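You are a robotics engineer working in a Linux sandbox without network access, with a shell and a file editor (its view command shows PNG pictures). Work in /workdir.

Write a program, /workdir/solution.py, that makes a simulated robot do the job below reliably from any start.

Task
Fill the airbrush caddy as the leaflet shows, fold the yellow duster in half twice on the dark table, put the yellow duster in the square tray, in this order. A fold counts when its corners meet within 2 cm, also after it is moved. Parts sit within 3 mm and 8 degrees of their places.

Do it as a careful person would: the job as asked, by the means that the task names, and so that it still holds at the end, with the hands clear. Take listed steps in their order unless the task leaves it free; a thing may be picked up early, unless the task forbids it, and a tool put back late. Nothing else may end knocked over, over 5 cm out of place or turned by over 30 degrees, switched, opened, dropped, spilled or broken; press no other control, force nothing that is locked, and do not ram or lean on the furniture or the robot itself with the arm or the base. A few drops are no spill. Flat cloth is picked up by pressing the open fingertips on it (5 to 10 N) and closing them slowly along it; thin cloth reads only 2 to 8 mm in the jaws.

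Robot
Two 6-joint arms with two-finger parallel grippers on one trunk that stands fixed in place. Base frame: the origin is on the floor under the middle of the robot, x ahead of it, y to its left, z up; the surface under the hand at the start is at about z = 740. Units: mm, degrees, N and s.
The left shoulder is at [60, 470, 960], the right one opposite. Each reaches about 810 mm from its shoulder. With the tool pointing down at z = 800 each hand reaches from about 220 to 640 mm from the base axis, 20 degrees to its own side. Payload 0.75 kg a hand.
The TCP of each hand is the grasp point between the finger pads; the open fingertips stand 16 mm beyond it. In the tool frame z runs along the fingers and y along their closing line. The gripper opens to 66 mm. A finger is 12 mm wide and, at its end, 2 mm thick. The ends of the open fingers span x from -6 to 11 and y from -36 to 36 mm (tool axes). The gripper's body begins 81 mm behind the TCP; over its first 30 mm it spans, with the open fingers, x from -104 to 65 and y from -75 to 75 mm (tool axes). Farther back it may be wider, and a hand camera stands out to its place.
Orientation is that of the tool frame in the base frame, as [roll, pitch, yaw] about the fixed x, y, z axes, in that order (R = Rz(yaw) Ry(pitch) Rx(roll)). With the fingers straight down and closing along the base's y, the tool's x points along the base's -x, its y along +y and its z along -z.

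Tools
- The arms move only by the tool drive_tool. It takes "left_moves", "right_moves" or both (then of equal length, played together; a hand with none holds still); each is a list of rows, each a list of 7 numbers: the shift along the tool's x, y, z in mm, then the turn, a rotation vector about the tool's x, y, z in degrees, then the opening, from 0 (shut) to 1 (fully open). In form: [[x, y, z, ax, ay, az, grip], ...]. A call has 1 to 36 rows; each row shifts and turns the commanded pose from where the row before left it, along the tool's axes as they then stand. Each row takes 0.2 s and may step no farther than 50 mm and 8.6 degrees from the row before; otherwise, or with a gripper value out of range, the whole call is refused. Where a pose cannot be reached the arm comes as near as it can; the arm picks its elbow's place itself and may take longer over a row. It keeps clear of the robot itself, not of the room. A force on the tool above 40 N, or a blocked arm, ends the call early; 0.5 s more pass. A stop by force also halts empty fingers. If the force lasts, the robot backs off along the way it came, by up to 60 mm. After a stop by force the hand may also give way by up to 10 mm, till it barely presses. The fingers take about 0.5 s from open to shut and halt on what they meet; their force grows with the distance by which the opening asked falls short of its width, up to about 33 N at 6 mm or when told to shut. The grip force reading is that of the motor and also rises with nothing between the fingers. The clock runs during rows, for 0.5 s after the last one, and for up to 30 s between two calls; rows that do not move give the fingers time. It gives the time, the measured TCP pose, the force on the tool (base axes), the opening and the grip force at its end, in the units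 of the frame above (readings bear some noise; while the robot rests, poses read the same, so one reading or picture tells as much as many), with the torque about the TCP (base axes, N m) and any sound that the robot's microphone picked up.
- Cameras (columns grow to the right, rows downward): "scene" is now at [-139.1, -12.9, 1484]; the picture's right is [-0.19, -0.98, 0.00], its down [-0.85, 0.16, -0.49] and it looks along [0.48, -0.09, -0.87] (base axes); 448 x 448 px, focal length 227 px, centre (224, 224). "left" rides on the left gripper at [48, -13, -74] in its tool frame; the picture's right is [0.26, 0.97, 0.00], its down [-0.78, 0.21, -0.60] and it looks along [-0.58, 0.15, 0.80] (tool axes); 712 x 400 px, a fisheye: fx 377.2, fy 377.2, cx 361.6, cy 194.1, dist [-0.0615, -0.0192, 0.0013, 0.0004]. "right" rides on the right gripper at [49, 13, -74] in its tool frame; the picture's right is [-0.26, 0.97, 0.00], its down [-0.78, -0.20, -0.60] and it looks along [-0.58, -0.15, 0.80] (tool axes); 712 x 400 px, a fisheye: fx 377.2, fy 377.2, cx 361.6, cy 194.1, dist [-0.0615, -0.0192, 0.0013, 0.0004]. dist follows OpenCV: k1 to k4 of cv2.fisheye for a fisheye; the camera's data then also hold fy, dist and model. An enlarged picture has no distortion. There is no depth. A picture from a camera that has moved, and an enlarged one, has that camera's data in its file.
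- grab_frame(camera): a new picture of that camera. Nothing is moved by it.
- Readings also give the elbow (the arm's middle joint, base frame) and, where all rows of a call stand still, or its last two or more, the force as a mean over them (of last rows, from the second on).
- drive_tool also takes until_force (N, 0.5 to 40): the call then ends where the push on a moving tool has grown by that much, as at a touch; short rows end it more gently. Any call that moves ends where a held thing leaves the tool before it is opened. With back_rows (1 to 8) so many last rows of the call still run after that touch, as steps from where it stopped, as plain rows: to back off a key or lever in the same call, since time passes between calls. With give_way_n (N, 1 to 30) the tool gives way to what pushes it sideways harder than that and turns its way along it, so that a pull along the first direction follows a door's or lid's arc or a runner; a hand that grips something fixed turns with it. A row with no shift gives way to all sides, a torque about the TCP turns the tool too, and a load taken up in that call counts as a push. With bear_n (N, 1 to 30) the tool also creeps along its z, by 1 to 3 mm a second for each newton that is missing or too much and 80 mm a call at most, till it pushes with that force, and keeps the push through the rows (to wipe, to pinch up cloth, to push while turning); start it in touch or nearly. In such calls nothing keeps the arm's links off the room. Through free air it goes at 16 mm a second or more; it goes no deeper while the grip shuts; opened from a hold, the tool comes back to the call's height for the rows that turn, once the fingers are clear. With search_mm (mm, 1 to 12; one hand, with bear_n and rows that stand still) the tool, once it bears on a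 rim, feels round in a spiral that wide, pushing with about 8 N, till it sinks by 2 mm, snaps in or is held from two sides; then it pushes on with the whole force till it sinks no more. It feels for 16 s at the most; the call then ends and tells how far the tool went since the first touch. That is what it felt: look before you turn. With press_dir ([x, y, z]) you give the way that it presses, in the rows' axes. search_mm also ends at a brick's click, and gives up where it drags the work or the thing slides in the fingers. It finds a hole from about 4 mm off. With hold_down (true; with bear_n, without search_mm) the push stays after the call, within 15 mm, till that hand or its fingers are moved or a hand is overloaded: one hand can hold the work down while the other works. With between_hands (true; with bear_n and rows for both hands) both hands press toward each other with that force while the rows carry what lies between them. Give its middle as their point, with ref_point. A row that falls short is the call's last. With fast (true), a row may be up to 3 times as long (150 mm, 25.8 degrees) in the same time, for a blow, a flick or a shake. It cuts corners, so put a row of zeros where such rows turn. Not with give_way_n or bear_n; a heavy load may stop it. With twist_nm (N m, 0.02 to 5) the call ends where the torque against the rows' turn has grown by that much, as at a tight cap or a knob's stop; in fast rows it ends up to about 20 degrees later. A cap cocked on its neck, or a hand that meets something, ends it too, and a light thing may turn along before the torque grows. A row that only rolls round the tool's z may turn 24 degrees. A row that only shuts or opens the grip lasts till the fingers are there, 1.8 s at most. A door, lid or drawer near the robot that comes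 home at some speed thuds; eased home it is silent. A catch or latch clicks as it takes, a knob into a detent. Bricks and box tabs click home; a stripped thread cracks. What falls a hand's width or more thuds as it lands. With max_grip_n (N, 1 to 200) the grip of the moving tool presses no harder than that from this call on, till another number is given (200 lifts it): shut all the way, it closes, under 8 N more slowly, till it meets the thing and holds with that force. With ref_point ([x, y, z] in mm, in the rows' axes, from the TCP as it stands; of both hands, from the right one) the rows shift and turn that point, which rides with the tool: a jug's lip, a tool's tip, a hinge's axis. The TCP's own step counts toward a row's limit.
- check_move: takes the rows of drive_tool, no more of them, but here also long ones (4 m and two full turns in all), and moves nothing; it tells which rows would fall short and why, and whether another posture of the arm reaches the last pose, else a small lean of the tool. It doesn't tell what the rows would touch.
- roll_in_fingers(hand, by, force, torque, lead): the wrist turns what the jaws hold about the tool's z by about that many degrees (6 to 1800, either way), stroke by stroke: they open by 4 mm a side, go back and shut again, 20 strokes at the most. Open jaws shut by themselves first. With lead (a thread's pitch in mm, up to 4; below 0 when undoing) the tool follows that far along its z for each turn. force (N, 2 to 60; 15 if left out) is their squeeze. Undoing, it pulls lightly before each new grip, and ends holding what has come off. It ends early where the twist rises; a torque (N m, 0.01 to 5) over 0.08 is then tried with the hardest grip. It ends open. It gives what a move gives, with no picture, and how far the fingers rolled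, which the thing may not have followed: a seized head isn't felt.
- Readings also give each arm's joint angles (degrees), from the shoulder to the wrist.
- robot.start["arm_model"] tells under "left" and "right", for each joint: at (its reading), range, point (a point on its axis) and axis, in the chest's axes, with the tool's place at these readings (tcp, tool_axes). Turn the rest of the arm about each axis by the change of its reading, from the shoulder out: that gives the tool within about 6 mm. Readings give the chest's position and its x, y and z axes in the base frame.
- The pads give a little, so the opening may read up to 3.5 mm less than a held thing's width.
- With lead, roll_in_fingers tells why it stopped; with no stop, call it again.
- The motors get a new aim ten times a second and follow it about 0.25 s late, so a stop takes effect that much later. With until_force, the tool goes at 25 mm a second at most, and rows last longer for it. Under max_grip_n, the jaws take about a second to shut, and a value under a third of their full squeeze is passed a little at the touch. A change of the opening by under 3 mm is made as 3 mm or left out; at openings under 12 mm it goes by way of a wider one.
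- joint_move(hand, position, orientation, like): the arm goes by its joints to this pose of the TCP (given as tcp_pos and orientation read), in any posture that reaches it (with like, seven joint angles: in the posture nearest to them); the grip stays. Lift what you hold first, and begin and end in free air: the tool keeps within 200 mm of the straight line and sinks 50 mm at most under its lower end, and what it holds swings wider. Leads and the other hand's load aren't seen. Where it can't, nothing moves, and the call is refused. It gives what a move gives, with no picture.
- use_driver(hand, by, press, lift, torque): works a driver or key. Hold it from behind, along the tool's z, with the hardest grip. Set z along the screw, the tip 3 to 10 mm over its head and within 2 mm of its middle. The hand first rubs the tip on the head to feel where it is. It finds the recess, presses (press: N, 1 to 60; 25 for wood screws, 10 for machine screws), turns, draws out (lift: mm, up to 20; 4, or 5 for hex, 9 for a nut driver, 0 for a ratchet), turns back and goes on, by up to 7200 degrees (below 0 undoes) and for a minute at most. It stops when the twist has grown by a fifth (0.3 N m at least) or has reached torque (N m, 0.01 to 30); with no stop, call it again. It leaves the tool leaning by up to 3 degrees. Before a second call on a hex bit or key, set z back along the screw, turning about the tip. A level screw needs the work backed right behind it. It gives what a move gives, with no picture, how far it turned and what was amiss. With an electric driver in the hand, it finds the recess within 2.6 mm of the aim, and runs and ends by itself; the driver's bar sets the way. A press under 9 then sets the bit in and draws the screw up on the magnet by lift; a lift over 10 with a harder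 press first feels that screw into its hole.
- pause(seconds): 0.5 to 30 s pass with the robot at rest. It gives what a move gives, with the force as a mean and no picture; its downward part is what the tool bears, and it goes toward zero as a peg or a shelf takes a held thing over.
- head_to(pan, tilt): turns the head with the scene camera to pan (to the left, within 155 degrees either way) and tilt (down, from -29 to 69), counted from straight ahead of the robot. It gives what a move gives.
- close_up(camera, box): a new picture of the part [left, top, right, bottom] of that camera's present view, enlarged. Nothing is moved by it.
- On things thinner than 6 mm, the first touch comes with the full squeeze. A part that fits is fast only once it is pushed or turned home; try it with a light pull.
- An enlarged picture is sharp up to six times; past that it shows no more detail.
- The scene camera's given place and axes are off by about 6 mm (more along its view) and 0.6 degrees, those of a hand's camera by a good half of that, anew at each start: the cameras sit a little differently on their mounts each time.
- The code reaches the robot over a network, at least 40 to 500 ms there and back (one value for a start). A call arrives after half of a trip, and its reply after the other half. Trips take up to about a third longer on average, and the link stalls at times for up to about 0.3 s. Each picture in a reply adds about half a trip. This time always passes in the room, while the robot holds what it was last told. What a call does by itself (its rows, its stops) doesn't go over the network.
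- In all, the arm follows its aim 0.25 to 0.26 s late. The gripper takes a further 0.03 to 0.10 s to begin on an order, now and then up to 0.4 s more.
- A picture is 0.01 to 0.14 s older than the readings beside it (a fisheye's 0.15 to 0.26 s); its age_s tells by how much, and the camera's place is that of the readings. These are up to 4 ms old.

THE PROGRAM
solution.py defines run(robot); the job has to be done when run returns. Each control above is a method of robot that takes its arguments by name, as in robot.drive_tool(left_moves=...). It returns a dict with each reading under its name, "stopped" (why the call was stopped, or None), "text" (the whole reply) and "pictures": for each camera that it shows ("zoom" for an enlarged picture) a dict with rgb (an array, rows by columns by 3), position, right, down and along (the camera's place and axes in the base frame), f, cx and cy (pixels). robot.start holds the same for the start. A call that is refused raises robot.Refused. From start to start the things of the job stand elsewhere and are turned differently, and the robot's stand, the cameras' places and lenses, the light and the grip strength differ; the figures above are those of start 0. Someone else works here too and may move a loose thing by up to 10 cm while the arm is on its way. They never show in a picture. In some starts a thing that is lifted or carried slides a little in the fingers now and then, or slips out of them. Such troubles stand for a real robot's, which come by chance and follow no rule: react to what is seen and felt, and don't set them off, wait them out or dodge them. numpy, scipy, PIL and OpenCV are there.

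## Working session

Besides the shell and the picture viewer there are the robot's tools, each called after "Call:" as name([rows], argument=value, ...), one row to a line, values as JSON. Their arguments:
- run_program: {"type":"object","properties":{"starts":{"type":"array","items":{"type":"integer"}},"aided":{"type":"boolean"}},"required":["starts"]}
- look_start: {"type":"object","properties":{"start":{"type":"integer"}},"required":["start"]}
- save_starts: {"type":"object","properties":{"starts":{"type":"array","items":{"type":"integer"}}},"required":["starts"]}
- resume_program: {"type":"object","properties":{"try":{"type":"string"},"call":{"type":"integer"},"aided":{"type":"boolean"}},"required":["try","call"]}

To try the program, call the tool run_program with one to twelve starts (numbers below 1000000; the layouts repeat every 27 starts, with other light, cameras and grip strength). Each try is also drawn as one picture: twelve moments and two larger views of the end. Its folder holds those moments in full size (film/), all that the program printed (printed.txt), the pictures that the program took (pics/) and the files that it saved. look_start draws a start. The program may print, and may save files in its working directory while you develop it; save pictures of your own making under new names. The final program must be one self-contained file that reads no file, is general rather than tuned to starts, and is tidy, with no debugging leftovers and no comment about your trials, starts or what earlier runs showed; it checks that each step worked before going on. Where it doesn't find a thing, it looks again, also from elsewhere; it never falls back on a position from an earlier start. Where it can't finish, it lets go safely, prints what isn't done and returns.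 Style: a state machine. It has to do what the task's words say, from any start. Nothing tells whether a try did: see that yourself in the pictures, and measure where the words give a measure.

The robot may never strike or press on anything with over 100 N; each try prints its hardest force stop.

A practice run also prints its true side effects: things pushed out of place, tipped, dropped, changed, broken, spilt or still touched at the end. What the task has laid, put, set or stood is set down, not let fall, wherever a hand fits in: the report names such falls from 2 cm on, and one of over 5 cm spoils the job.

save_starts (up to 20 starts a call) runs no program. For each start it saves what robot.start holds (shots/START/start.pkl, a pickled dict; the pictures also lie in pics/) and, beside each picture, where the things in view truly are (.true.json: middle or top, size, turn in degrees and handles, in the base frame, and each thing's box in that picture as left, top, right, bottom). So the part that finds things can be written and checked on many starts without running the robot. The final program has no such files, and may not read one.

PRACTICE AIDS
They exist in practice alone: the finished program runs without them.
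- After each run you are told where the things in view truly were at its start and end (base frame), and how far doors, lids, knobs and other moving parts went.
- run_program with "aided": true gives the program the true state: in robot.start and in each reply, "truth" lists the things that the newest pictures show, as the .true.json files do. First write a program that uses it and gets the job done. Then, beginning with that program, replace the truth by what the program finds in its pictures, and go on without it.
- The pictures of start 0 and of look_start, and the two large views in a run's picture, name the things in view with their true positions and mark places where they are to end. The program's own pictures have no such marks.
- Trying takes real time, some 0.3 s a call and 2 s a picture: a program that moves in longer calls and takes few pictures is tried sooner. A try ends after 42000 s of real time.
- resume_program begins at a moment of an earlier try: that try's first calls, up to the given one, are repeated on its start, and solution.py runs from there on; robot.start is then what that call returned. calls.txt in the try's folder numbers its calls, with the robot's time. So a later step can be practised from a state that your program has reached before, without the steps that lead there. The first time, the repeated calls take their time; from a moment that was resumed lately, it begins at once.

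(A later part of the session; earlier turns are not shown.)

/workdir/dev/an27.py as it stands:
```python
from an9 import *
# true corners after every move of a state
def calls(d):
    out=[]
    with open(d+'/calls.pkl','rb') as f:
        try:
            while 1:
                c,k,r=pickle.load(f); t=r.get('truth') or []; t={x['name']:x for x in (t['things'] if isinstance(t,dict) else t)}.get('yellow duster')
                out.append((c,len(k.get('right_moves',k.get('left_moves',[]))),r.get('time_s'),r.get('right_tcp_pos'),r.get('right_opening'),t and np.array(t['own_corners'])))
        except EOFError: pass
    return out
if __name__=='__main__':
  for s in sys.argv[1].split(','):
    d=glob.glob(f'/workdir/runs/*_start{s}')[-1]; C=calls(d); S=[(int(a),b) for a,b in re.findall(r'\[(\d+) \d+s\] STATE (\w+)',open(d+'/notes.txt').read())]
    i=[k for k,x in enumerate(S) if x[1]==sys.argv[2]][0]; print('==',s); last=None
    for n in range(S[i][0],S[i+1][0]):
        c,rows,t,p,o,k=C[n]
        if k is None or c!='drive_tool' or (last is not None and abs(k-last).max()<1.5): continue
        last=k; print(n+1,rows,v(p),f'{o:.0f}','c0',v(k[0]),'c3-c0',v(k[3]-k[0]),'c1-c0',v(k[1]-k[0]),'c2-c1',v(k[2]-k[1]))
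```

```bash
cd /workdir; cat src/80_job.py; cat dev/drv/c11.py; cat dev/drv/v.py
```

```text
# ----------------------------------------------------------------- the job

class Job:
    """The state machine. Each state is a method that gives the next state."""
    PARTS = ['airbrush', *KIT]
    WORK_AREA = [np.array([500, y, BOARD_Z]) for y in (130, -250, 480)]

    def __init__(self, robot):
        self.link = Link(robot)
        self.head, self.arms = Head(self.link), [Arm(self.link, name) for name in ('left', 'right')]
        self.world = self.planner = self.view = None
        self.placed, self.stowed, self.failures, self.undone = [], False, Counter(), []

    def run(self, state):
        while state is not None:
            save_job(self, state.__name__)  # dev
            try:
                state = state()
            except Trouble as trouble:
                note('TROUBLE', state.__name__, trouble)  # dev
                state = self.after(trouble, state)
        self.undone += [f'the {name} is not in the caddy' for name in self.PARTS if name not in self.placed]
        self.undone += ['the duster is not in the tray, folded twice'] * (not self.stowed)
        if self.undone:
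            print('Not done:', '; '.join(dict.fromkeys(self.undone)))

    @property
    def waiting(self):
        """The parts that still have to go in, in the leaflet's order."""
        return [name for name in self.PARTS if name not in self.placed and self.failures[name] < 7]

    def after(self, trouble, state):
        """Count a failure and choose the state that recovers from it."""
        if state == self.fill and self.waiting:
            self.failures[self.waiting[0]] += 1
            return self.free_hands
        self.failures[state.__name__] += 1
        if self.failures[state.__name__] < 5:
            return self.free_hands if self.waiting else self.free_duster
        self.undone.append(str(trouble))
        return None if state == self.finish else self.finish

    def alone(self, arm):
        """Get one arm ready to work, with the other out of its way."""
        for other in self.arms:
            if other is not arm:
                park(self.world, other)
        if not arm.calibrated:
            calibrate(self.world, arm)
            if arm.side < 0 and self.world.duster is not None:
                calibrate_over_duster(self.world, arm)
        return arm

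    def look_over(self, target):
        """A view of the scene camera with both hands out of it."""
        for arm in self.arms:
            park(self.world, arm)
        view = self.head.survey(target)
        balance(view, self.head.tones)
        return view

    def locate_caddy(self):
        for target in self.WORK_AREA:
            view = self.look_over(target)
            try:
                if self.world is not None and self.head.confirms(view, self.world):
                    return view
                caddy = self.head.level(view, find_caddy(view))
            except Trouble:
                continue
            if self.world is None:
                self.world = World(caddy)
                self.planner = Planner(self.world, self.arms)
            self.world.set_caddy(caddy)
            for name in self.placed:
                self.world.parts[name] = self.world.parts[name].at(self.world.place(name))
            reference = board_tones(view, self.world)
            self.head.tones = view.balance = self.head.tones if reference is None else reference
            return view
        raise Trouble('the caddy is not found')

    def survey(self):
        """Find the caddy, the duster and every part that is not yet in its place."""
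        view = self.locate_caddy()
        world = self.world
        try:
            world.duster = Cloth(view)
        except Trouble:
            world.duster = None
        loose = [name for name in self.PARTS if name not in self.placed]
        world.parts = {name: world.parts[name] for name in self.placed}
        for name in loose:
            part = Thing(name, shape_of(name), world.place(name))
            if self.failures[name] and merit_of(view, part, world.others() + [world.caddy]) > 0.85:
                world.parts[name] = part
        world.parts.update(Finder(view, world).find([name for name in loose if name not in world.parts]))
        return self.seek if self.missing() else self.fill

    def missing(self):
        """The parts that are not found, or only faintly after a faint match has proved wrong."""
        parts, misled = self.world.parts, [name for name, _ in self.world.disproved]
        return [name for name in self.waiting if name not in parts or (name in misled and parts[name].merit < 0.85)]

    def seek(self):
        """Look for missing parts to both sides, then from above with a hand camera."""
        world, missing = self.world, self.missing()
        spots = carry(world.caddy.T, [(x, y, 0) for y in (0, -190, 190, -380) for x in (-190, -20)])
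        for index, target in enumerate(self.WORK_AREA[1:] + list(spots)):
            if index < 2:
                view = self.look_over(target)
            else:
                arm = self.alone(self.arms[int(target[1] < -100)])
                hover(world, arm, target, 300)
                view = arm.look(frame_at(target, 130))
            for name, part in Finder(view, world).find(missing).items():
                if name not in world.parts or part.merit > world.parts[name].merit:
                    world.parts[name] = part
            missing = [name for name in missing if name not in world.parts or world.parts[name].merit < 0.8]
            if not missing:
                break
        return self.fill

    def fill(self):
        """Take the next part one move nearer to its place."""
        if not self.waiting:
            return self.review
        name, world = self.waiting[0], self.world
        if name not in world.parts:
            raise Trouble(f'the {name} is not found')
        if not world.parts[name].plain or self.failures[name] >= 2:
            examine(world, self.alone(self.arms[int(world.parts[name].middle[1] < -120)]), name)
        move = self.planner.next_move(world.parts[name], self.failures[name])
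        note('PLAN', name, move.arm.name, move.final, move.cost, move.width, move.pick[:3, 2], move.goal[:3, 3], move.arm.calibration.joints(move.pick), move.arm.calibration.joints(move.place))  # dev
        self.alone(move.arm)
        Handler(world, move).run()
        self.failures[name] += 0.5
        return self.recheck

    def tick_off(self, name):
        self.world.parts[name] = Thing(name, shape_of(name), self.world.place(name))
        self.placed.append(name)

    def recheck(self):
        """Tick the next part off if it was last seen in its place, or near it and a closer look shows it there."""
        for name in self.waiting[:1]:
            part = self.world.parts.get(name)
            note('RESULT', name, part and np.array(self.world.error(part)), part and part.plain)  # dev
            if part is not None and self.world.error(part)[0] < 6:
                if (part.plain and self.world.fits(part)) or is_seated(self.world, self.alone(self.arms[0]), name):
                    self.tick_off(name)
        return self.fill

    def free_hands(self):
        """Put down what a hand still holds and draw it back."""
        for arm in self.arms:
            if arm.held is not None and arm.opening > 5:
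                name = arm.held.name
                arm.move(clear_above(self.world, arm, arm.T, load_cloud(arm), least=5), pace=0.3, free=False)
                Handler(self.world, self.planner.rid(arm, self.failures[name] < 2.5 and not self.failures['free_hands'])).put()
            arm.held = None
            if not arm.parked and self.world is not None:
                withdraw(self.world, arm)
        self.failures['free_hands'] = 0
        if self.world is not None:
            self.recheck()
        return self.survey

    def review(self):
        """See that every part is still in its place, and give those that were left out a second round."""
        view, world = self.locate_caddy(), self.world
        self.failures['review'] += 1
        if self.failures['review'] > 2:
            return self.see_duster
        for name in list(self.placed):
            merit = merit_of(view, world.parts[name], world.others(name) + [world.caddy])
            note('review', name, merit, np.array(world.parts[name].why))  # dev
            if merit < 0.72 and not is_seated(world, self.alone(self.arms[0]), name):
                self.placed.remove(name)
        for name in set(self.PARTS) - set(self.placed):
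            self.failures[name] = min(self.failures[name], 3)
        return self.survey if self.waiting else self.see_duster

    def locate_duster(self):
        """Find the duster, and the tray unless the duster covers it."""
        world = self.world
        for shift in ((-130, -414, 0), (-130, -250, 0), (-100, -600, 0)):
            view = self.look_over(at_height(world.caddy.T[:3, 3] + shift, 0))
            with suppress(Trouble):
                world.duster = Cloth(view)
                if world.tray is None or norm(world.duster.middle - world.tray.middle) > 90:
                    world.tray = find_tray(view)
                seen(self, view)  # dev
                if world.duster.whole:
                    return world.duster
        raise Trouble('the duster and the tray are not seen')

    def see_duster(self):
        """Tell by the duster's outline how far the work on it has got."""
        duster = self.locate_duster()
        in_tray = norm(duster.middle - self.world.tray.middle) < 45
        self.stowed = in_tray and duster.folds == 2
        self.failures[duster.folds] += 1
        note('notch', duster.notch(0), duster.notch(1))  # dev
        if in_tray or duster.folds is None or self.failures[duster.folds] > 5:
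            return self.finish
        if duster.folds == 2 and duster.notch(0) > 20:
            self.undone.append('the corners of the duster do not meet')
        return (self.fold_once, self.fold_again, self.stow)[duster.folds]

    def fold_once(self):
        for arm in self.arms[::-1]:
            if not arm.knows_duster:
                calibrate_over_duster(self.world, self.alone(arm))
        fold_once(self.world, self.head, *self.arms)
        return self.see_duster

    def fold_again(self):
        fold_again(self.world, self.head, self.arms[1])
        return self.see_duster

    def stow(self):
        stow(self.world, self.arms[1])
        return self.see_duster

    def free_duster(self):
        """Lower the duster where a hand still holds it, let go and draw back."""
        for arm in self.arms:
            if not arm.parked:
                if 0.4 < arm.opening < 15 and tips(arm)[2] > TABLE_Z + 30:
                    arm.move(shifted(arm.T, Z * (TABLE_Z + 26 - tips(arm)[2])), pace=0.3, free=False)
        for arm in self.arms:
            if not arm.parked:
                arm.set_opening(44)
                withdraw(self.world, arm)
        return self.see_duster

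    def finish(self):
        for arm in self.arms:
            if arm.held is None:
                park(self.world, arm)
        return None


def run(robot):
    job = Job(robot)
    job.run(job.survey)

def mark(view, tag, points):
    im = view.rgb.copy()
    for k, (u, v) in enumerate(view.project(np.array(points))): cv2.circle(im, (int(np.clip(u, -99, 9999)), int(np.clip(v, -99, 9999))), 5, [(0, 255, 255), (255, 0, 255), (255, 0, 0), (255, 0, 0)][k], 2)
    dump(im, f'{_stage[0]} {tag}')
def probe(tag, arms=(), extra=None, size=85):
    job = _job[0]; tag = f'{_stage[0]} {tag}'
    if not arms: dump(job.head.glance(frame_at(at_height(np.mean([tips(a) for a in job.arms if not a.parked] or [job.world.duster.middle], 0), 60), 170)).rgb, tag)
    for arm in arms: dump(arm.look(frame_at(at_height(tips(arm), 5), size)).rgb, tag)
    record(job, tag, extra)
def record(job, tag, extra=None):
    tell(_last[0], tag); d = truth_things(_last[0]).get('yellow duster')
    with open('et.pkl', 'ab') as f: pickle.dump(dict(tag=tag, c=d and np.array(d['own_corners']) + getattr(job, 'offset', 0), top=d and d.get('top_z'), tips=np.array([tips(a) for a in job.arms]), T=[a.T for a in job.arms], jaws=[a.opening for a in job.arms], P={}, extra=extra), f)
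def seen(job, view):
    d = job.world.duster; tag = {0: 'flat', 1: 'half', 2: 'quarter', None: 'rumpled'}[d.folds]
    if norm(d.middle - job.world.tray.middle) < 80: tag = 'stowed'
    t = truth_things(_last[0]).get('yellow duster')
    if d.folds == 0 and t: job.offset = (d.corners.mean(0) - np.mean(t['own_corners'], 0)) * (1, 1, 0)
    pickle.dump(dict(rgb=view.rgb, f=view.f, centre=view.centre, T=view.T, balance=view.balance), open(f"{tag}_{_state['calls']}.pkl", 'wb'))
    note('cloth', tag, d.corners[:, :2].ravel(), d.size, d.area, d.whole, 'tray', job.world.tray.middle); record(job, tag); wall(tag)
    dump(job.head.glance(frame_at(d.middle, 150)).rgb, tag); _stage[0] = str((d.folds or 0) + 1)
def on_duster(job):
    d = job.world and job.world.duster
    if not d: return []
    hull = cv2.convexHull(np.float32(d.outline[:, :2]))
    return [n for n, p in job.world.parts.items() if cv2.pointPolygonTest(hull, tuple(map(float, p.middle[:2])), True) > -38]
_t0 = time.time(); _n = [0, 0]
def cloth_only():
    Job.review = lambda self: self.see_duster
    Job.waiting = property(lambda self: [n for n in self.PARTS if n not in self.placed and self.failures[n] < 4 and (n in on_duster(self) or any(a.held and a.held.name == n for a in self.arms))])
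def run(robot):
    wall('start'); n = _n[0] = int(os.getcwd().split('start')[-1].split('_')[0]) if 'start' in os.getcwd() else 0
    resumed = robot.start['time_s'] > 5
    if 3000 <= n < 4000: Job.see_duster = lambda self: self.finish
    elif 4000 <= n < 20000: cloth_only()
    variant(n)
    if resumed:
        import glob
        t = robot.start['time_s']; best = None
        for d in sorted(glob.glob(f'/workdir/runs/0*_start{n}')):
            if d == os.getcwd() or not os.path.exists(d + '/notes.txt'): continue
            for m in re.finditer(r'\[(\d+) (\d+)s\] STATE (\w+)', open(d + '/notes.txt').read()):
                if abs(int(m[2]) - t) < 6 and best is None and m[3] != 'see_duster': best = (f'{d}/jobs/{m[1]}.pkl', m[3])
        note('RESUME', str(best), t); job = _job[0] = load_job(robot, best[0]); _last[0] = robot.start; _stage[0] = str(job.world.duster.folds + 1)
        record(job, ['flat', 'half', 'quarter'][job.world.duster.folds]); quiet(lambda: job.run(getattr(job, best[1])))
    else:
        job = _job[0] = Job(robot); quiet(lambda: job.run(job.survey))
    wall('end')
def variant(n): pass
```

```bash
cd /workdir/dev; cat an24.py; for r in 039 040 041; do python an24.py $r fold_again; done 2>&1 | cut -c1-220
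```

```text
from an9 import *
# every scoop of fold 2 and of the stow
for pat in sys.argv[1].split(','):
  for d in runs(pat):
    R=recs(d); L=open(d+'/notes.txt').read().split('\n'); st=None; rows=[]
    for l in L:
        m=re.match(r'\[(\d+) (\d+)s\] (\w+) ?(.*)',l)
        if not m: continue
        if m[3]=='STATE': st=m[4]
        if st==sys.argv[2]:
            nums=[float(x) for x in re.findall(r'-?\d+\.?\d*',m[4])]
            if m[3]=='press': p=nums
            if m[3]=='closed': rows.append(f"p{np.round(p[:3],1).tolist()} F{v(p[3:6])} c{np.round(nums[:3],1).tolist()} F{v(nums[3:6])} j{nums[6]}")
            if m[3]=='under': rows[-1]+=f' under {nums[0]:.0f}'
            if m[3]=='STOPPED': rows.append('STOP')
    B=[r for r in R if r['tag']==('2 before' if sys.argv[2]=='fold_again' else '3 before')]; T=[r for r in R if r['tag']=='2 taken']
    for k,row in enumerate(rows):
        o=''
        if k<len(B) and B[k]['c'] is not None:
            c=B[k]['c']; o=f"n{v(c[2]-c[1])} lean{B[k]['extra']['set']['lean']:.0f} e{v((B[k]['extra']['edges'][0]-c[1])[:2])}"
            if k<len(T) and sys.argv[2]=='fold_again': o+=f" ->c1{v(T[k]['c'][1]-T[k]['tips'][1])} c2{v(T[k]['c'][2]-T[k]['tips'][1])}"
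        print(d[-4:],int(d[-4:])%27,row.replace(' ',' ').replace(', ',','),o)
5529 21 p[-1.3,-2.6,-1.1] F(-0,-1,19) c[0.0,-0.7,-0.8] F(1,2,8) j3.5 under 86 n(10,6,2) lean-4 e(2,58) ->c1(-34,-32,7) c2(-20,-43,15)
5561 26 p[-0.5,-0.3,-1.0] F(1,2,18) c[0.1,-0.1,-0.4] F(1,2,8) j3.1 under 93 n(4,1,2) lean-4 e(-0,59) ->c1(-22,-50,2) c2(-18,-50,5)
5562 0 p[0.6,0.6,-1.8] F(3,3,14) c[-0.9,-0.3,-1.2] F(2,6,5) j3.3 under 92 n(11,5,2) lean-4 e(4,56) ->c1(-27,-34,10) c2(-26,-41,19)
5596 7 p[1.0,-1.6,-1.4] F(0,2,14) c[0.5,0.1,-0.7] F(-0,2,10) j6.8 under 92 n(6,4,2) lean-4 e(0,58) ->c1(-27,-44,-3) c2(-19,-49,7)
5635 19 p[0.2,0.3,-0.7] F(3,2,14) c[2.0,0.6,-0.0] F(0,2,7) j3.2 under 97 n(9,-2,0) lean-4 e(0,55) ->c1(-28,-38,6) c2(-26,-49,13)
5655 12 p[-0.5,0.1,-0.3] F(2,1,14) c[0.8,0.8,-0.2] F(2,4,8) j3.1 under 93 n(12,2,2) lean-4 e(-0,58) ->c1(-29,-42,2) c2(-25,-49,8)
5695 25 p[-0.4,-0.1,-1.1] F(-1,1,14) c[1.8,-0.3,-0.5] F(0,4,7) j3.1 under 94 n(7,3,2) lean-4 e(0,64) ->c1(-26,-52,3) c2(-17,-55,9)
5702 5 p[-0.4,0.7,-1.2] F(4,2,13) c[1.8,0.8,-0.6] F(2,4,6) j3.0 under 94 n(7,8,2) lean-4 e(1,61) ->c1(-23,-52,5) c2(-19,-48,8)
5742 18 p[-0.8,0.1,-1.1] F(-1,1,14) c[0.6,1.1,-0.4] F(-0,5,9) j3.8 under 87 n(9,7,2) lean-4 e(4,60) ->c1(-30,-45,-2) c2(-22,-46,3)
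5772 21 p[-0.5,-2.5,-2.0] F(1,-1,17) c[0.4,-0.7,-1.5] F(1,4,8) j3.4 under 91 n(13,0,2) lean-4 e(6,59) ->c1(-33,-36,9) c2(-30,-47,15)
5804 26 p[-1.3,0.8,-0.3] F(2,2,17) c[1.3,1.1,0.1] F(4,5,6) j3.5 under 92 n(9,0,1) lean-4 e(-0,63) ->c1(-36,-34,8) c2(-37,-44,10)
5823 18 p[-0.1,0.2,-1.5] F(2,3,14) c[-3.5,0.4,-1.0] F(0,4,11) j3.1 under 90 n(6,8,2) lean-4 e(-0,62) ->c1(-36,-39,-1) c2(-27,-47,11)
5853 21 p[0.4,-0.9,-0.9] F(2,0,16) c[0.8,0.1,-0.4] F(2,3,8) j3.0 under 88 n(5,3,2) lean-4 e(-1,58) ->c1(-18,-50,-2) c2(-16,-48,1)
5885 26 p[-0.1,-0.2,-0.7] F(1,-1,16) c[0.6,-0.0,-0.1] F(2,4,7) j3.0 under 91 n(6,-2,0) lean-4 e(-2,59) ->c1(-30,-42,5) c2(-32,-50,10)
5904 18 p[-0.0,0.4,-0.8] F(-0,-3,15) c[-0.0,1.4,-0.6] F(1,4,6) j3.1 under 87 n(10,8,2) lean-4 e(4,57) ->c1(-19,-49,-6) c2(-16,-46,-1)
5917 4 p[-1.1,-1.5,-1.7] F(2,3,15) c[-0.9,-0.3,-1.5] F(-1,2,10) j3.5 under 93 n(8,5,2) lean-4 e(0,61) ->c1(-22,-49,-0) c2(-16,-50,5)
5949 9 p[-1.5,-1.6,-1.2] F(1,-2,15) c[-0.8,-0.0,-0.4] F(0,3,7) j2.9 under 100 n(5,9,2) lean-4 e(-3,62) ->c1(-29,-40,6) c2(-23,-40,10)
5978 11 p[-0.2,-0.7,-1.2] F(4,2,18) c[1.0,0.4,-1.0] F(2,5,10) j2.9 under 93 n(8,5,2) lean-4 e(3,58) ->c1(-18,-49,2) c2(-19,-43,15)
6010 16 p[-0.9,-1.5,-1.6] F(-1,-3,16) c[-1.5,0.2,-0.8] F(0,2,10) j8.1 under 4 n(9,2,2) lean-4 e(2,59) ->c1(-76,-53,-57) c2(-34,-42,8)
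6010 16 p[-1.0,-1.1,-1.5] F(2,1,15) c[0.4,-0.4,-1.0] F(3,4,5) j3.0 under 85 n(3,11,2) lean-4 e(4,74) ->c1(-48,-49,-1) c2(-34,-55,20)
6040 19 p[0.2,0.3,-0.4] F(3,1,13) c[0.4,0.4,-0.1] F(-1,1,7) j3.1 under 96 n(2,-2,1) lean-4 e(-4,58) ->c1(-14,-52,5) c2(-17,-53,5)
6068 20 p[-1.0,-1.4,-0.8] F(2,1,16) c[1.0,0.6,-0.6] F(1,4,7) j2.9 under 94 n(4,7,2) lean-4 e(-2,58) ->c1(-16,-49,-5) c2(-14,-47,-0)
6099 24 p[-0.5,-1.4,-1.7] F(-2,-1,16) c[-1.2,0.1,-1.1] F(-0,2,8) j4.7 under 120 n(8,6,2) lean-4 e(3,57) ->c1(-24,-45,1) c2(-17,-46,6)
6105 3 p[0.3,-1.3,-2.3] F(-0,-2,13) c[2.2,0.3,-1.8] F(2,3,4) j3.2 under 89 n(7,5,2) lean-4 e(2,56) ->c1(-29,-39,-2) c2(-19,-43,6)
6135 6 p[-0.3,-0.8,-0.5] F(1,-0,19) c[0.5,0.5,0.0] F(1,4,7) j3.1 under 93 n(4,7,2) lean-4 e(-1,62) ->c1(-15,-52,-5) c2(-10,-51,1)
6182 26 p[0.1,0.4,-0.7] F(2,0,15) c[2.3,1.6,-0.2] F(1,3,10) j3.4 under 95 n(10,6,2) lean-4 e(3,60) ->c1(-26,-45,-3) c2(-19,-50,9)
6202 19 p[0.6,-0.6,-1.0] F(-2,-3,16) c[1.4,0.4,-0.4] F(0,3,9) j7.7 under 3 n(8,2,2) lean-4 e(1,54) ->c1(-74,-48,-57) c2(-34,-41,13)
6202 19 p[-0.6,-0.4,-1.1] F(-0,-1,16) c[0.9,-0.2,-0.6] F(3,4,5) j3.8 under 86 n(-1,11,3) lean-4 e(7,53) ->c1(-36,-24,3) c2(-34,-33,9)
6220 10 p[-0.9,-0.9,-1.1] F(0,-0,14) c[0.5,0.1,-0.6] F(2,4,8) j3.0 under 95 n(5,7,2) lean-4 e(-2,64) ->c1(-15,-55,-1) c2(-11,-53,3)
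6253 16 p[-1.9,-3.0,-1.4] F(-1,-4,18) c[-0.4,-2.4,-0.4] F(2,3,8) j3.3 under 97 n(10,5,2) lean-4 e(2,60) ->c1(-27,-43,4) c2(-17,-45,8)
6268 4 p[-1.0,1.4,-0.5] F(1,5,16) c[-2.0,0.0,-0.2] F(-1,2,8) j3.6 under 93 n(1,12,2) lean-4 e(-4,60) ->c1(-26,-49,11) c2(-20,-42,12)
6300 9 p[-0.4,0.6,-1.2] F(2,0,14) c[0.5,2.0,-0.3] F(0,3,8) j7.7 under 88 n(1,17,2) lean-4 e(-1,59) ->c1(-32,-42,-0) c2(-20,-34,7)
6329 11 p[0.5,-0.2,-0.9] F(3,2,16) c[1.1,-0.2,-0.3] F(1,3,8) j6.7 under 93 n(9,9,2) lean-4 e(3,56) ->c1(-35,-34,7) c2(-28,-32,11)
6363 18 p[-0.6,0.3,-0.8] F(1,3,14) c[-0.1,1.0,0.0] F(1,4,6) j8.1 under 6 n(5,12,2) lean-4 e(2,58) ->c1(-73,-55,-57) c2(-24,-37,14)
6363 18 p[-0.2,-0.2,-0.7] F(0,-1,13) c[2.4,-0.8,-0.2] F(2,4,6) j2.5 under 80 n(1,20,0) lean-4 e(10,58) ->c1(-35,-32,-3) c2(-28,-21,12)
6392 20 p[-0.4,-0.6,-0.6] F(2,2,15) c[-1.5,0.7,0.5] F(1,4,8) j8.3 under 4 n(9,6,2) lean-4 e(2,58) ->c1(-75,-58,-57) c2(-37,-28,2)
6392 20 p[-0.8,-0.6,-0.8] F(1,2,17) c[-0.3,-1.0,-0.2] F(1,4,6) j4.1 under 90 n(2,28,0) lean-4 e(7,58) ->c1(-34,-38,2) c2(-23,-36,9)
6423 24 p[0.2,-0.4,-2.3] F(1,1,10) c[1.6,0.6,-2.1] F(2,4,7) j3.3 under 90 n(8,9,2) lean-4 e(3,58) ->c1(-29,-44,-2) c2(-23,-42,3)
6426 0 p[-0.3,-1.9,-2.5] F(1,-1,14) c[0.9,-0.9,-1.9] F(2,5,4) j3.0 under 89 n(9,4,2) lean-4 e(2,56) ->c1(-25,-44,-1) c2(-20,-46,7)
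6461 8 p[-0.1,-1.5,-0.8] F(-1,-1,15) c[0.7,-0.1,-0.4] F(1,4,10) j3.5 under 100 n(1,7,2) lean-4 e(-2,58) ->c1(-28,-42,7) c2(-24,-44,13)
```

```bash
cd /workdir; cat src/40_arm.py
```

```text
# -------------------------------------------------------------------- arms

class Trouble(Exception):
    """A step did not work as planned."""


class Link:
    """The robot's controls and its newest readings."""

    def __init__(self, robot):
        self.robot, self.readings = robot, robot.start

    def call(self, control, **arguments):
        try:
            reply = getattr(self.robot, control)(**arguments)
        except self.robot.Refused as refusal:
            raise Trouble(f'{control} was refused: {refusal}') from refusal
        if 'left_tcp_pos' in reply:
            self.readings = reply
        return reply


def hinge(axis, degrees):
    """Rotations about one base axis, for any array of angles."""
    cross = np.cross(np.eye(3), axis)
    radians = np.asarray(degrees)[..., None, None] * RAD
    return np.eye(3) + np.sin(radians) * cross + (1 - np.cos(radians)) * cross @ cross


class Chain:
    """An arm's kinematics as its motors read them. Works on stacks of poses and of joint angles."""
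    UPPER_ARM, FOREARM, HAND = np.array([59.55, 0, 300]), 300.0, 199.74

    def __init__(self, side):
        self.side, self.shoulder = side, np.array([60, 470 * side, 960.0])

    def forward(self, q):
        q = np.moveaxis(q, -1, 0)
        upper = hinge(Z, -self.side * q[0]) @ hinge(Y, q[1])
        fore = upper @ hinge(Y, q[2])
        tool = fore @ hinge(Z, -self.side * q[3]) @ hinge(Y, q[4]) @ hinge(Z, -self.side * q[5])
        T = np.tile(np.eye(4), q.shape[1:] + (1, 1))
        T[..., :3, :3] = tool
        T[..., :3, 3] = self.shoulder + upper @ self.UPPER_ARM + fore[..., 2] * self.FOREARM + tool[..., 2] * self.HAND
        return T

    def joints(self, T):
        """Joint angles with the elbow up; the elbow is straight where the pose is out of reach."""
        x, y, z = np.moveaxis(T[..., :3, 3] - T[..., :3, 2] * self.HAND - self.shoulder, -1, 0)
        upper, crook = norm(self.UPPER_ARM), np.arctan2(self.UPPER_ARM[0], self.UPPER_ARM[2])
        cosine = (x * x + y * y + z * z - upper ** 2 - self.FOREARM ** 2) / (2 * upper * self.FOREARM)
        bend = np.arccos(np.clip(cosine, -1, 1))
        lift = np.arctan2(np.hypot(x, y), z) - np.arctan2(self.FOREARM * np.sin(bend), upper + self.FOREARM * np.cos(bend))
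        swivel = np.arctan2(y, x)
        wrist = hinge(Y, -(lift + bend) / RAD) @ hinge(Z, -swivel / RAD) @ T[..., :3, :3]
        return np.stack([-self.side * swivel, lift - crook, bend + crook,
                         -self.side * np.arctan2(wrist[..., 1, 2], wrist[..., 0, 2]),
                         np.arccos(np.clip(wrist[..., 2, 2], -1, 1)),
                         -self.side * np.arctan2(wrist[..., 2, 1], -wrist[..., 2, 0])], -1) / RAD


class Calibration:
    """A Kalman filter for how the true hand and its camera lie off the readings."""
    OFFSET, SAG, BASE, MOUNT, LOCAL = slice(0, 6), slice(6, 12), slice(12, 18), slice(18, 24), slice(24, 30)
    LOCAL_DOUBT = spread(1.5, 0.3)

    def __init__(self, chain, mount):
        self.chain, self.mount, self.state = chain, mount, np.zeros(30)
        self.doubt = block_diag(np.eye(6) * 2.0 ** 2, np.eye(6) * 0.6 ** 2, spread([7, 7, 3], [0.25, 0.25, 0.7]),
                                spread([2.2, 2.2, 5.5], 0.35, mount[:3, :3]), self.LOCAL_DOUBT)

    def bend(self, q, state):
        """What the true joint angles have over the read ones: offsets, and sag under the arm's weight."""
        _, upper, elbow, roll, pitch, _ = np.moveaxis(q * RAD, -1, 0)
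        fore = upper + elbow
        loads = [0 * fore, 0.6 * (np.sin(upper + 0.2) + np.sin(fore)), np.sin(fore),
                 np.sin(fore) * np.sin(roll) * np.sin(pitch),
                 np.cos(fore) * np.sin(pitch) + np.sin(fore) * np.cos(roll) * np.cos(pitch), 0 * fore]
        return state[self.OFFSET] + state[self.SAG] * np.stack(loads, -1)

    def base(self, state):
        shoulder = pose(position=self.chain.shoulder)
        return twisted(shoulder, state[self.BASE]) @ inverse(shoulder)

    def tool(self, q, state=None):
        state = self.state if state is None else state
        return twisted(self.base(state) @ self.chain.forward(q + self.bend(q, state)), state[self.LOCAL])

    def joints(self, T):
        true = self.chain.joints(inverse(self.base(self.state)) @ twisted(T, -self.state[self.LOCAL]))
        return true - self.bend(true - self.bend(true, self.state), self.state)

    def camera(self, q, state=None):
        state = self.state if state is None else state
        return self.tool(q, state) @ twisted(self.mount, state[self.MOUNT])

    def sensitivity(self, apparent):
        """How the state changes `apparent(state)`, a pose."""
        now = apparent(self.state)
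        return np.array([twist_between(now, apparent(self.state + 0.01 * e)) / 0.01 for e in np.eye(30)]).T

    def learn(self, H, doubt, twist, information):
        """Take in that a thing, expected with covariance `doubt`, was seen off by `twist`."""
        weight = np.linalg.inv(doubt)
        gain = self.doubt @ H.T @ weight
        self.state = self.state - gain @ twist
        self.doubt = self.doubt - gain @ (doubt - np.linalg.inv(weight + information)) @ gain.T

    def wander(self, travel):
        """The error that the joint model leaves changes as the arm moves."""
        keep = np.ones(30)
        keep[self.LOCAL] = np.exp(-travel / 400 - 0.002)
        self.state, self.doubt = self.state * keep, self.doubt * np.outer(keep, keep)
        self.doubt[self.LOCAL, self.LOCAL] += self.LOCAL_DOUBT * (1 - keep[-1] ** 2)


def eased(count):
    t = np.arange(1, count + 1) / count
    return t * t * (3 - 2 * t)


def row_count(A, B, pace):
    """How many rows an eased move takes at a share of the top speed."""
    twist = twist_between(A, B)
    return int(np.ceil(1 + 1.5 * max(norm(twist[:3]) / 45, norm(twist[3:]) / 8) / pace))


def straight(A, B, pace=0.6, count=None):
    twist = twist_between(A, B)
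    return np.array([twisted(A, twist * t) for t in eased(count or row_count(A, B, pace))])


class Arm:
    """One arm. Poses are true tool poses in the world; routes are lists of read joint angles."""
    LOWEST = np.array([-150, -90, 19, -160, 8, -172])
    HIGHEST = np.array([150, 68.5, 165, 160, 122, 172])
    STIFFNESS = 1.4     # N m per degree
    WIDEST, LEAST_STEP = 66.0, 0.025

    def __init__(self, link, name):
        self.link, self.name, self.side = link, name, 1 if name == 'left' else -1
        self.chain = Chain(self.side)
        self.lens = link.robot.start['pictures'][name]
        self.calibration = Calibration(self.chain, inverse(self.read_pose()) @ camera_pose(self.lens))
        self.calibrated, self.knows_duster, self.last_look = False, False, self.q
        # Friction: what each joint reads over its command after moving down (row 0) or up (row 1).
        self.lag = np.array([[0.3, 1.8, 1.1, 0.25, 0.15, 0.35], [-0.3, 0.2, 0.1, -0.25, -0.15, -0.35]])
        self.aim, self.aim_known = self.chain.forward(self.q - self.lag.mean(0)), False
        self.grip, self.held, self.parked = 1.0, None, False
        self.tones = np.float32([5.25, -0.04, 0])

    def read(self, key):
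        return self.link.readings[f'{self.name}_{key}']

    def read_pose(self):
        return pose(Rotation.from_euler('xyz', self.read('orientation'), degrees=True).as_matrix(), self.read('tcp_pos'))

    @property
    def q(self):
        coarse = np.delete(np.array(self.read('joint angles'), float), 2)
        fine = self.chain.joints(self.read_pose())
        return fine if abs(fine - coarse).max() < 2 else coarse

    @property
    def T(self):
        return self.calibration.tool(self.q)

    def uncertainty(self, T):
        """The standard deviation of the tool's place at a pose, in mm."""
        q = self.calibration.joints(T)
        H = self.calibration.sensitivity(lambda state: self.calibration.tool(q, state))[:3]
        return np.sqrt(np.linalg.eigvalsh(H @ self.calibration.doubt @ H.T)[-1])

    @property
    def opening(self):
        return self.read('opening')

    def margin(self, q):
        """Degrees to the nearest limit of each joint."""
        return np.minimum(q - self.LOWEST, self.HIGHEST - q)

    def route(self, poses):
        q = self.calibration.joints(poses)
        if self.margin(q).min() < -1.4 or abs(np.diff(np.vstack([self.q, q]), axis=0)).max() > 60:
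            raise Trouble('a pose is out of reach')
        return q

    def aims(self, route, relax):
        """Commanded poses that lead the joints along a route in spite of their friction.
        With `relax`, joints that have no way to go are commanded so that they stay well stuck."""
        lag, before, out = self.q - self.chain.joints(self.aim), self.q, []
        if relax:
            lag[2:] = self.lag.mean(0)[2:]
        for q in route:
            moving = abs(q - before) > self.LEAST_STEP
            lag = np.where(moving, self.lag[(q > before) * 1, np.arange(6)], lag)
            before = np.where(moving, q, before)
            out.append(self.chain.forward(before - lag))
        return out

    def learn_lag(self, before, route):
        """Update the friction estimate from where a free move ended."""
        lag = self.q - self.chain.joints(self.aim)
        steps = np.diff(np.vstack([before, route]), axis=0)
        for joint, asked in enumerate(steps.T):
            tail = np.cumsum(asked[::-1])
            if abs(tail).max() > self.LEAST_STEP:
                up = int(tail[np.argmax(abs(tail) > self.LEAST_STEP)] > 0)
                change = lag[joint] - self.lag[up, joint]
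                self.lag[up, joint] += 0.6 * change
                self.lag[1 - up, joint] += 0.3 * change * (len(route) > 8)
        middle, half = self.lag.mean(0), np.maximum((self.lag[0] - self.lag[1]) / 2, 0.02)
        self.lag = middle + np.outer((1, -1), half)

    def follow(self, route, opening=None, free=True, **options):
        return drive({self: route}, opening, free, **options)

    def move(self, T, opening=None, pace=0.6, free=True, **options):
        """Go straight to a pose."""
        return self.follow(self.route(straight(self.T, T, pace)), opening, free, **options)

    def miss(self, T, point):
        """How far a point of the tool is from where the pose T would put it."""
        return carry(T, point) - carry(self.T, point)

    def settle(self, T, point=(0, 0, 10), within=0.6, tries=3):
        """Correct the pose until a point of the tool is in its place."""
        if norm(twist_between(self.T, T)[3:]) > 1.5:
            self.move(T, pace=0.3)
        settle({self: carry(T, point)}, point, within, tries)

    def levers(self, q, point):
        """How a point of the tool moves for a degree of each joint."""
        places = [carry(self.calibration.tool(q + step), point) for step in np.vstack([np.zeros(6), np.eye(6) / 10])]
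        return 10 * (places[1:] - places[0]).T

    def nudge(self, point, goal):
        """A short route that takes a point of the tool to a goal; the wrist, which sticks, is left alone."""
        J = self.levers(self.q, point)[:, :3]
        step = np.r_[np.linalg.solve(J.T @ J + 0.3 * np.eye(3), J.T @ (goal - carry(self.T, point))), 0, 0, 0]
        return self.q + step * np.array([[0.5], [1]])

    def shoulder_step(self, point, goal):
        """The step of the two shoulder joints, which alone move smoothly, that takes a point of the tool to the height
        and bearing of a goal; and by how much it then falls short of the goal."""
        step, outward = np.zeros(6), unit((goal - self.chain.shoulder) * (1, 1, 0))
        for _ in range(2):
            *turns, short = np.linalg.solve(np.c_[self.levers(self.q + step, point)[:, :2], outward],
                                            goal - carry(self.calibration.tool(self.q + step), point))
            step[:2] += turns
        return step, short

    def line_up(self, point, goal, height):
        """Hold a point of the tool at a height over a goal, so that the shoulder's lift alone lowers it onto that."""
        for _ in range(7):
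            (step, short), J = self.shoulder_step(point, goal), self.levers(self.q, point)
            note('  line', short, step[0] * norm(J[:, 0]), carry(self.T, point)[2] - goal[2], self.q - self.chain.joints(self.aim))  # dev
            if abs(short) < 0.55 and abs(step[0]) * norm(J[:, 0]) < 0.4:
                return
            fixes = np.array([np.linalg.solve(J[:, [0, 1, joint]], goal - carry(self.T, point) - J @ step) for joint in (2, 3, 4)])
            joint = 2 + np.argmin(abs(fixes[:, 2]) * (3, 1.3, 1))
            away = np.zeros(6)
            if abs(short) >= 0.55:
                step[[0, 1, joint]] += np.clip(fixes[joint - 2], -3, 3)
                # A joint that sticks ends where it should only at the end of a brisk move.
                away[joint] = 1.3 * np.sign(J[2, joint])
            step[1] += height / J[2, 1]
            step[1] *= abs(step[1] * J[2, 1]) > 2
            self.follow(self.q + step + np.outer((1, 1, 0) if away.any() else (0,), away), relax=True)

    def jump(self, q):
        """Go by joint_move, which also tells the commanded pose anew."""
        aim = self.chain.forward(q - self.lag.mean(0))
        reply = self.link.call('joint_move', hand=self.name, position=aim[:3, 3].tolist(),
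                               orientation=Rotation.from_matrix(aim[:3, :3]).as_euler('xyz', degrees=True).tolist(),
                               like=np.insert(q, 2, 0).tolist())
        self.aim, self.aim_known = aim, not reply['stopped']

    def pushing(self, poses, force):
        """A route that asks the soft joints so far beyond poses that the tool pushes with a force on what it touches."""
        route = self.route(np.array(poses))
        return route + force @ self.levers(route[-1], np.zeros(3)) / RAD / 1000 / self.STIFFNESS

    def check_hold(self, width):
        if self.opening < width - 6:
            name, self.held = self.held.name, None
            raise Trouble(f'the {name} has slipped from the fingers')

    def set_opening(self, opening, **options):
        self.follow([self.q], opening, False, **options)

    def look(self, points):
        """An enlarged picture of the hand camera that holds the points."""
        self.calibration.wander(abs(self.q - self.last_look) @ (8, 8, 6, 4, 4, 2))
        self.last_look = self.q
        T, lens = self.calibration.camera(self.q), self.lens
        local = carry(inverse(T), points)
        off_axis = np.minimum(np.arctan2(norm(local[:, :2]), local[:, 2]), 1.0)
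        radius = off_axis * (1 + np.polyval([*lens['dist'][::-1], 0], off_axis ** 2))
        uv = unit(local[:, :2]) * radius[:, None] * lens['f'] + (lens['cx'], lens['cy'])
        size = np.array(lens['rgb'].shape[1::-1])
        half = np.minimum(np.clip(np.ptp(uv, axis=0).max() / 2 + 6, 65, 260), size / 2)
        centre = np.clip((uv.min(0) + uv.max(0)) / 2, half, size - half)
        box = np.r_[centre - half, centre + half].astype(int).tolist()
        picture = self.link.call('close_up', camera=self.name, box=box)['pictures']['zoom']
        view = View(picture['rgb'], picture['f'], (picture['cx'], picture['cy']), T,
                    Thing('fingers', Fingers(self.opening), self.T))
        balance(view, self.tones)
        return view

    def observe(self, view, thing, others=(), least=0.5):
        """Find a thing near its expected pose, and learn about the arm from it. Gives the thing as seen, or None."""
        calibration, q = self.calibration, self.q
        seen_from_camera = inverse(view.T) @ thing.T
        H = calibration.sensitivity(lambda state: calibration.camera(q, state) @ seen_from_camera)
        doubt = H @ calibration.doubt @ H.T + thing.doubt
        found = search(thing, view, doubt, others)
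        if found.found < least or found.count < 20:
            return None
        if surprise(thing.T, found.T, doubt) < 45:
            calibration.learn(H, doubt, twist_between(thing.T, found.T), found.information / 4)
        correction = calibration.camera(q) @ inverse(view.T)
        view.T, view.hand = calibration.camera(q), view.hand.at(self.T)
        seen = thing.at(correction @ found.T)
        seen.doubt = np.linalg.inv(np.linalg.inv(thing.doubt) + found.information / 20) + spread(0.7, 0.7)
        return seen

    def find_fingertips(self):
        """Learn where the hand camera sits from the fingertips in its picture."""
        calibration, tips = self.calibration, Thing('fingertips', Fingertips(self.opening), np.eye(4))
        view = self.look(carry(self.T, [(x, y, 16) for x in (-25, 20) for y in (-55, 55)]))
        view.T, view.hand = twisted(calibration.mount, calibration.state[calibration.MOUNT]), None
        H = calibration.sensitivity(lambda state: twisted(calibration.mount, state[calibration.MOUNT]) @ inverse(view.T))
        doubt = H @ calibration.doubt @ H.T + spread(0.15, 0.2)
        found = search(tips, view, doubt)
        if found.found > 0.6:
            calibration.learn(H, doubt, twist_between(tips.T, found.T), found.information / 4)
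        return found.found > 0.6


def drive(routes, opening=None, free=True, expect_stop=False, relax=False, **options):
    """Play routes of equal length for one or both arms. `opening` is one width or one for each row."""
    arms = list(routes)
    link, before = arms[0].link, [arm.q for arm in arms]
    aims = [arm.aims(routes[arm], relax) for arm in arms]
    rows = [[] for _ in arms]
    for index, goals in enumerate(zip(*aims)):
        twists = [twist_between(arm.aim, goal) for arm, goal in zip(arms, goals)]
        pieces = int(max(max(norm(twist[:3]) / 49, norm(twist[3:]) / 8.5) for twist in twists)) + 1
        for arm, twist, moves in zip(arms, twists, rows):
            if opening is not None:
                arm.grip = float(np.clip(np.broadcast_to(opening, len(aims[0]))[index] / arm.WIDEST, 0, 1))
            for _ in range(pieces):
                moves.append([*(twist[:3] @ arm.aim[:3, :3] / pieces), *(twist[3:] @ arm.aim[:3, :3] / pieces), arm.grip])
                arm.aim = twisted(arm.aim, twist / pieces)
    for arm, moves in zip(arms, rows):
        moves.append([0, 0, 0, 0, 0, 0, arm.grip])
        arm.parked = False
    calls = np.array_split(np.array(rows), (len(rows[0]) + 35) // 36, axis=1)
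    for call in calls:
        try:
            reply = link.call('drive_tool', **options, **{f'{arm.name}_moves': moves.tolist() for arm, moves in zip(arms, call)})
            short = max(map(float, re.findall(r'short by ([\d.]+) mm', reply['text'])), default=0)
            stopped = reply['stopped'] or (short > 4 and 'a pose was not reached')
        except Trouble as refusal:
            stopped = str(refusal)
        if stopped:
            for arm in arms:
                arm.aim, arm.aim_known = arm.chain.forward(arm.q - arm.lag.mean(0)), False
            if expect_stop:
                return stopped
            raise Trouble(f'the move was stopped: {stopped}')
    if free:
        for arm, q in zip(arms, before):
            arm.learn_lag(q, routes[arm])
    return None


def settle(goals, point, within, tries, weights=(1, 1, 0.5)):
    """Correct one or both arms until a point of each tool is at its goal."""
    for _ in range(tries):
        routes = {arm: arm.nudge(point, goal) for arm, goal in goals.items()
                  if norm((goal - carry(arm.T, point)) * weights) >= within}
        if routes:
            drive(routes)
```

```bash
cd /workdir/dev; cat an28.py; for r in 039 040 041; do python an28.py $r; done 2>&1 | cut -c1-220
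```

```text
from an27 import *
# stow: distance of each corner from the grip, and the layers' offsets, move by move
for pat in sys.argv[1].split(','):
  for d in runs(pat):
    txt=open(d+'/notes.txt').read(); S=[(int(a),b) for a,b in re.findall(r'\[(\d+) \d+s\] STATE (\w+)',txt)]
    i=[k for k,x in enumerate(S) if x[1]=='stow']
    if not i: continue
    C=calls(d); i=i[-1]; seq=[C[n] for n in range(S[i][0],S[i+1][0]) if C[n][0]=='drive_tool' and C[n][5] is not None]
    held=[k for k,x in enumerate(seq) if x[4]<12]
    if not held: continue
    def off(x,m): 
        k=x[5]; u=np.array(m)[:2]; return (k[:,:2]-k[0,:2])@u
    R={r['tag']:r for r in recs(d)}
    if '3 laid' not in R: continue
    y=R['3 laid']['T'][1][:2,1]; y=y/np.linalg.norm(y); y*=np.sign(-y[1]); a0=off(seq[0],(1,0)); a1=off(seq[-1],y); P=R['3 laid']['P']
    c=R['3 laid']['c']; tip=(R['3 laid']['tips'][1][:2]-c[0,:2])@y; e=R['3 before']['extra']['edges'][0]-R['3 before']['c'][0]
    print(d[-4:],[P[k][4] for k in('opening','rise','force') if k in P],'j',*[f'{seq[k][4]:.1f}' for k in held],'shift c1 c2 c3',v((a1-a0)[1:]),'taken',round(e[0]-tip))
5529 [44, (6, 0), 3] j 7.7 7.0 7.0 6.9 3.4 3.4 3.4 shift c1 c2 c3 (9,5,-0) taken 25
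5561 [44, (6, 0), 3] j 4.1 3.6 3.6 3.6 3.6 3.6 3.6 shift c1 c2 c3 (8,8,1) taken 36
5562 [44, (6, 0), 3] j 10.7 10.0 10.0 10.0 9.6 9.6 9.6 shift c1 c2 c3 (17,16,-1) taken 19
5596 [44, (6, 0), 3] j 3.2 3.2 3.2 3.2 3.2 3.2 3.2 shift c1 c2 c3 (4,-1,-2) taken 40
5635 [44, (6, 0), 3] j 8.6 7.9 3.6 3.6 3.6 3.6 3.6 shift c1 c2 c3 (9,8,-2) taken 34
5655 [44, (6, 0), 3] j 8.1 7.6 7.6 7.6 3.6 3.6 3.6 shift c1 c2 c3 (13,14,-1) taken 22
5695 [44, (6, 0), 3] j 4.3 3.5 3.5 3.5 3.5 3.5 3.9 shift c1 c2 c3 (-1,-2,-8) taken 46
5702 [44, (6, 0), 3] j 7.9 3.3 3.3 3.3 3.3 3.3 3.3 shift c1 c2 c3 (3,-2,-6) taken 34
5742 [44, (6, 0), 3] j 3.0 3.0 3.0 3.0 3.0 3.0 3.0 shift c1 c2 c3 (8,6,-1) taken 17
5772 [44, (6, 0), 3] j 3.4 3.0 3.0 3.0 3.0 3.0 3.0 shift c1 c2 c3 (6,9,-3) taken 29
5804 [44, (6, 0), 3] j 3.6 3.4 3.4 3.4 3.2 3.2 3.2 shift c1 c2 c3 (2,3,-5) taken 43
5823 [44, (6, 0), 3] j 3.4 3.1 3.1 3.1 3.1 3.1 3.1 shift c1 c2 c3 (1,0,-3) taken 29
5853 [44, (3.2, 2), 4] j 8.5 3.3 3.3 3.3 3.3 3.3 3.3 shift c1 c2 c3 (1,-0,-2) taken 38
5885 [44, (1.6, 1), 4] j 3.4 3.0 3.0 3.0 3.0 3.0 3.0 shift c1 c2 c3 (5,10,-1) taken 32
5917 [44, (3.2, 2), 4] j 3.7 3.5 3.5 3.4 3.4 3.4 3.4 shift c1 c2 c3 (-2,-3,-5) taken 43
5949 [44, (1.6, 1), 4] j 4.1 3.6 3.5 3.5 3.4 3.4 3.4 shift c1 c2 c3 (-2,-5,-2) taken 49
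6010 [44, (3.2, 2), 4] j 3.6 3.4 3.4 3.4 3.4 3.4 3.4 shift c1 c2 c3 (7,-0,-2) taken 44
6068 [34, (3.2, 2), 5] j 4.2 3.6 3.6 3.6 3.6 3.6 3.6 shift c1 c2 c3 (-1,-1,-0) taken 38
6099 [44, (3.2, 2), 4] j 7.0 3.1 3.1 3.1 3.1 3.1 3.1 shift c1 c2 c3 (-0,1,1) taken 29
6105 [44, (1.6, 1), 4] j 3.5 3.2 3.2 3.2 3.2 3.2 3.2 shift c1 c2 c3 (-5,-3,-5) taken 39
6135 [34, (3.2, 2), 5] j 8.7 6.1 6.1 6.0 5.4 5.4 5.6 shift c1 c2 c3 (1,12,-0) taken 18
6182 [] j 7.1 6.5 6.5 6.5 6.5 6.5 6.5 shift c1 c2 c3 (14,19,2) taken 26
6202 [] j 8.0 6.6 6.6 6.6 3.1 3.1 3.1 shift c1 c2 c3 (-0,4,-1) taken 35
6220 [] j 3.6 3.4 3.2 3.2 3.2 3.2 3.2 shift c1 c2 c3 (-0,-4,2) taken 45
6253 [] j 4.5 3.0 3.0 3.0 3.0 3.0 3.0 shift c1 c2 c3 (1,-0,-0) taken 40
6268 [] j 3.4 3.2 3.2 3.2 3.2 3.2 3.2 shift c1 c2 c3 (3,-2,-9) taken 66
6300 [] j 6.5 2.9 2.9 2.9 2.9 2.9 2.9 shift c1 c2 c3 (1,2,-4) taken 44
6329 [] j 4.9 3.4 3.4 3.4 3.4 3.4 3.4 shift c1 c2 c3 (-1,-2,-5) taken 36
6363 [] j 6.2 3.4 3.4 3.4 3.4 3.4 3.4 shift c1 c2 c3 (-3,-3,-4) taken 40
6392 [] j 6.8 3.2 3.2 3.2 3.2 3.2 3.2 shift c1 c2 c3 (2,5,-2) taken 33
6423 [] j 8.2 3.3 3.3 3.3 3.3 3.3 3.3 shift c1 c2 c3 (-2,-3,-2) taken 24
6426 [] j 5.9 3.3 3.3 3.3 3.3 3.3 3.3 shift c1 c2 c3 (-2,-6,-11) taken 61
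6461 [] j 3.5 3.1 3.1 3.1 3.1 3.1 3.1 shift c1 c2 c3 (-0,-2,-10) taken 34
```

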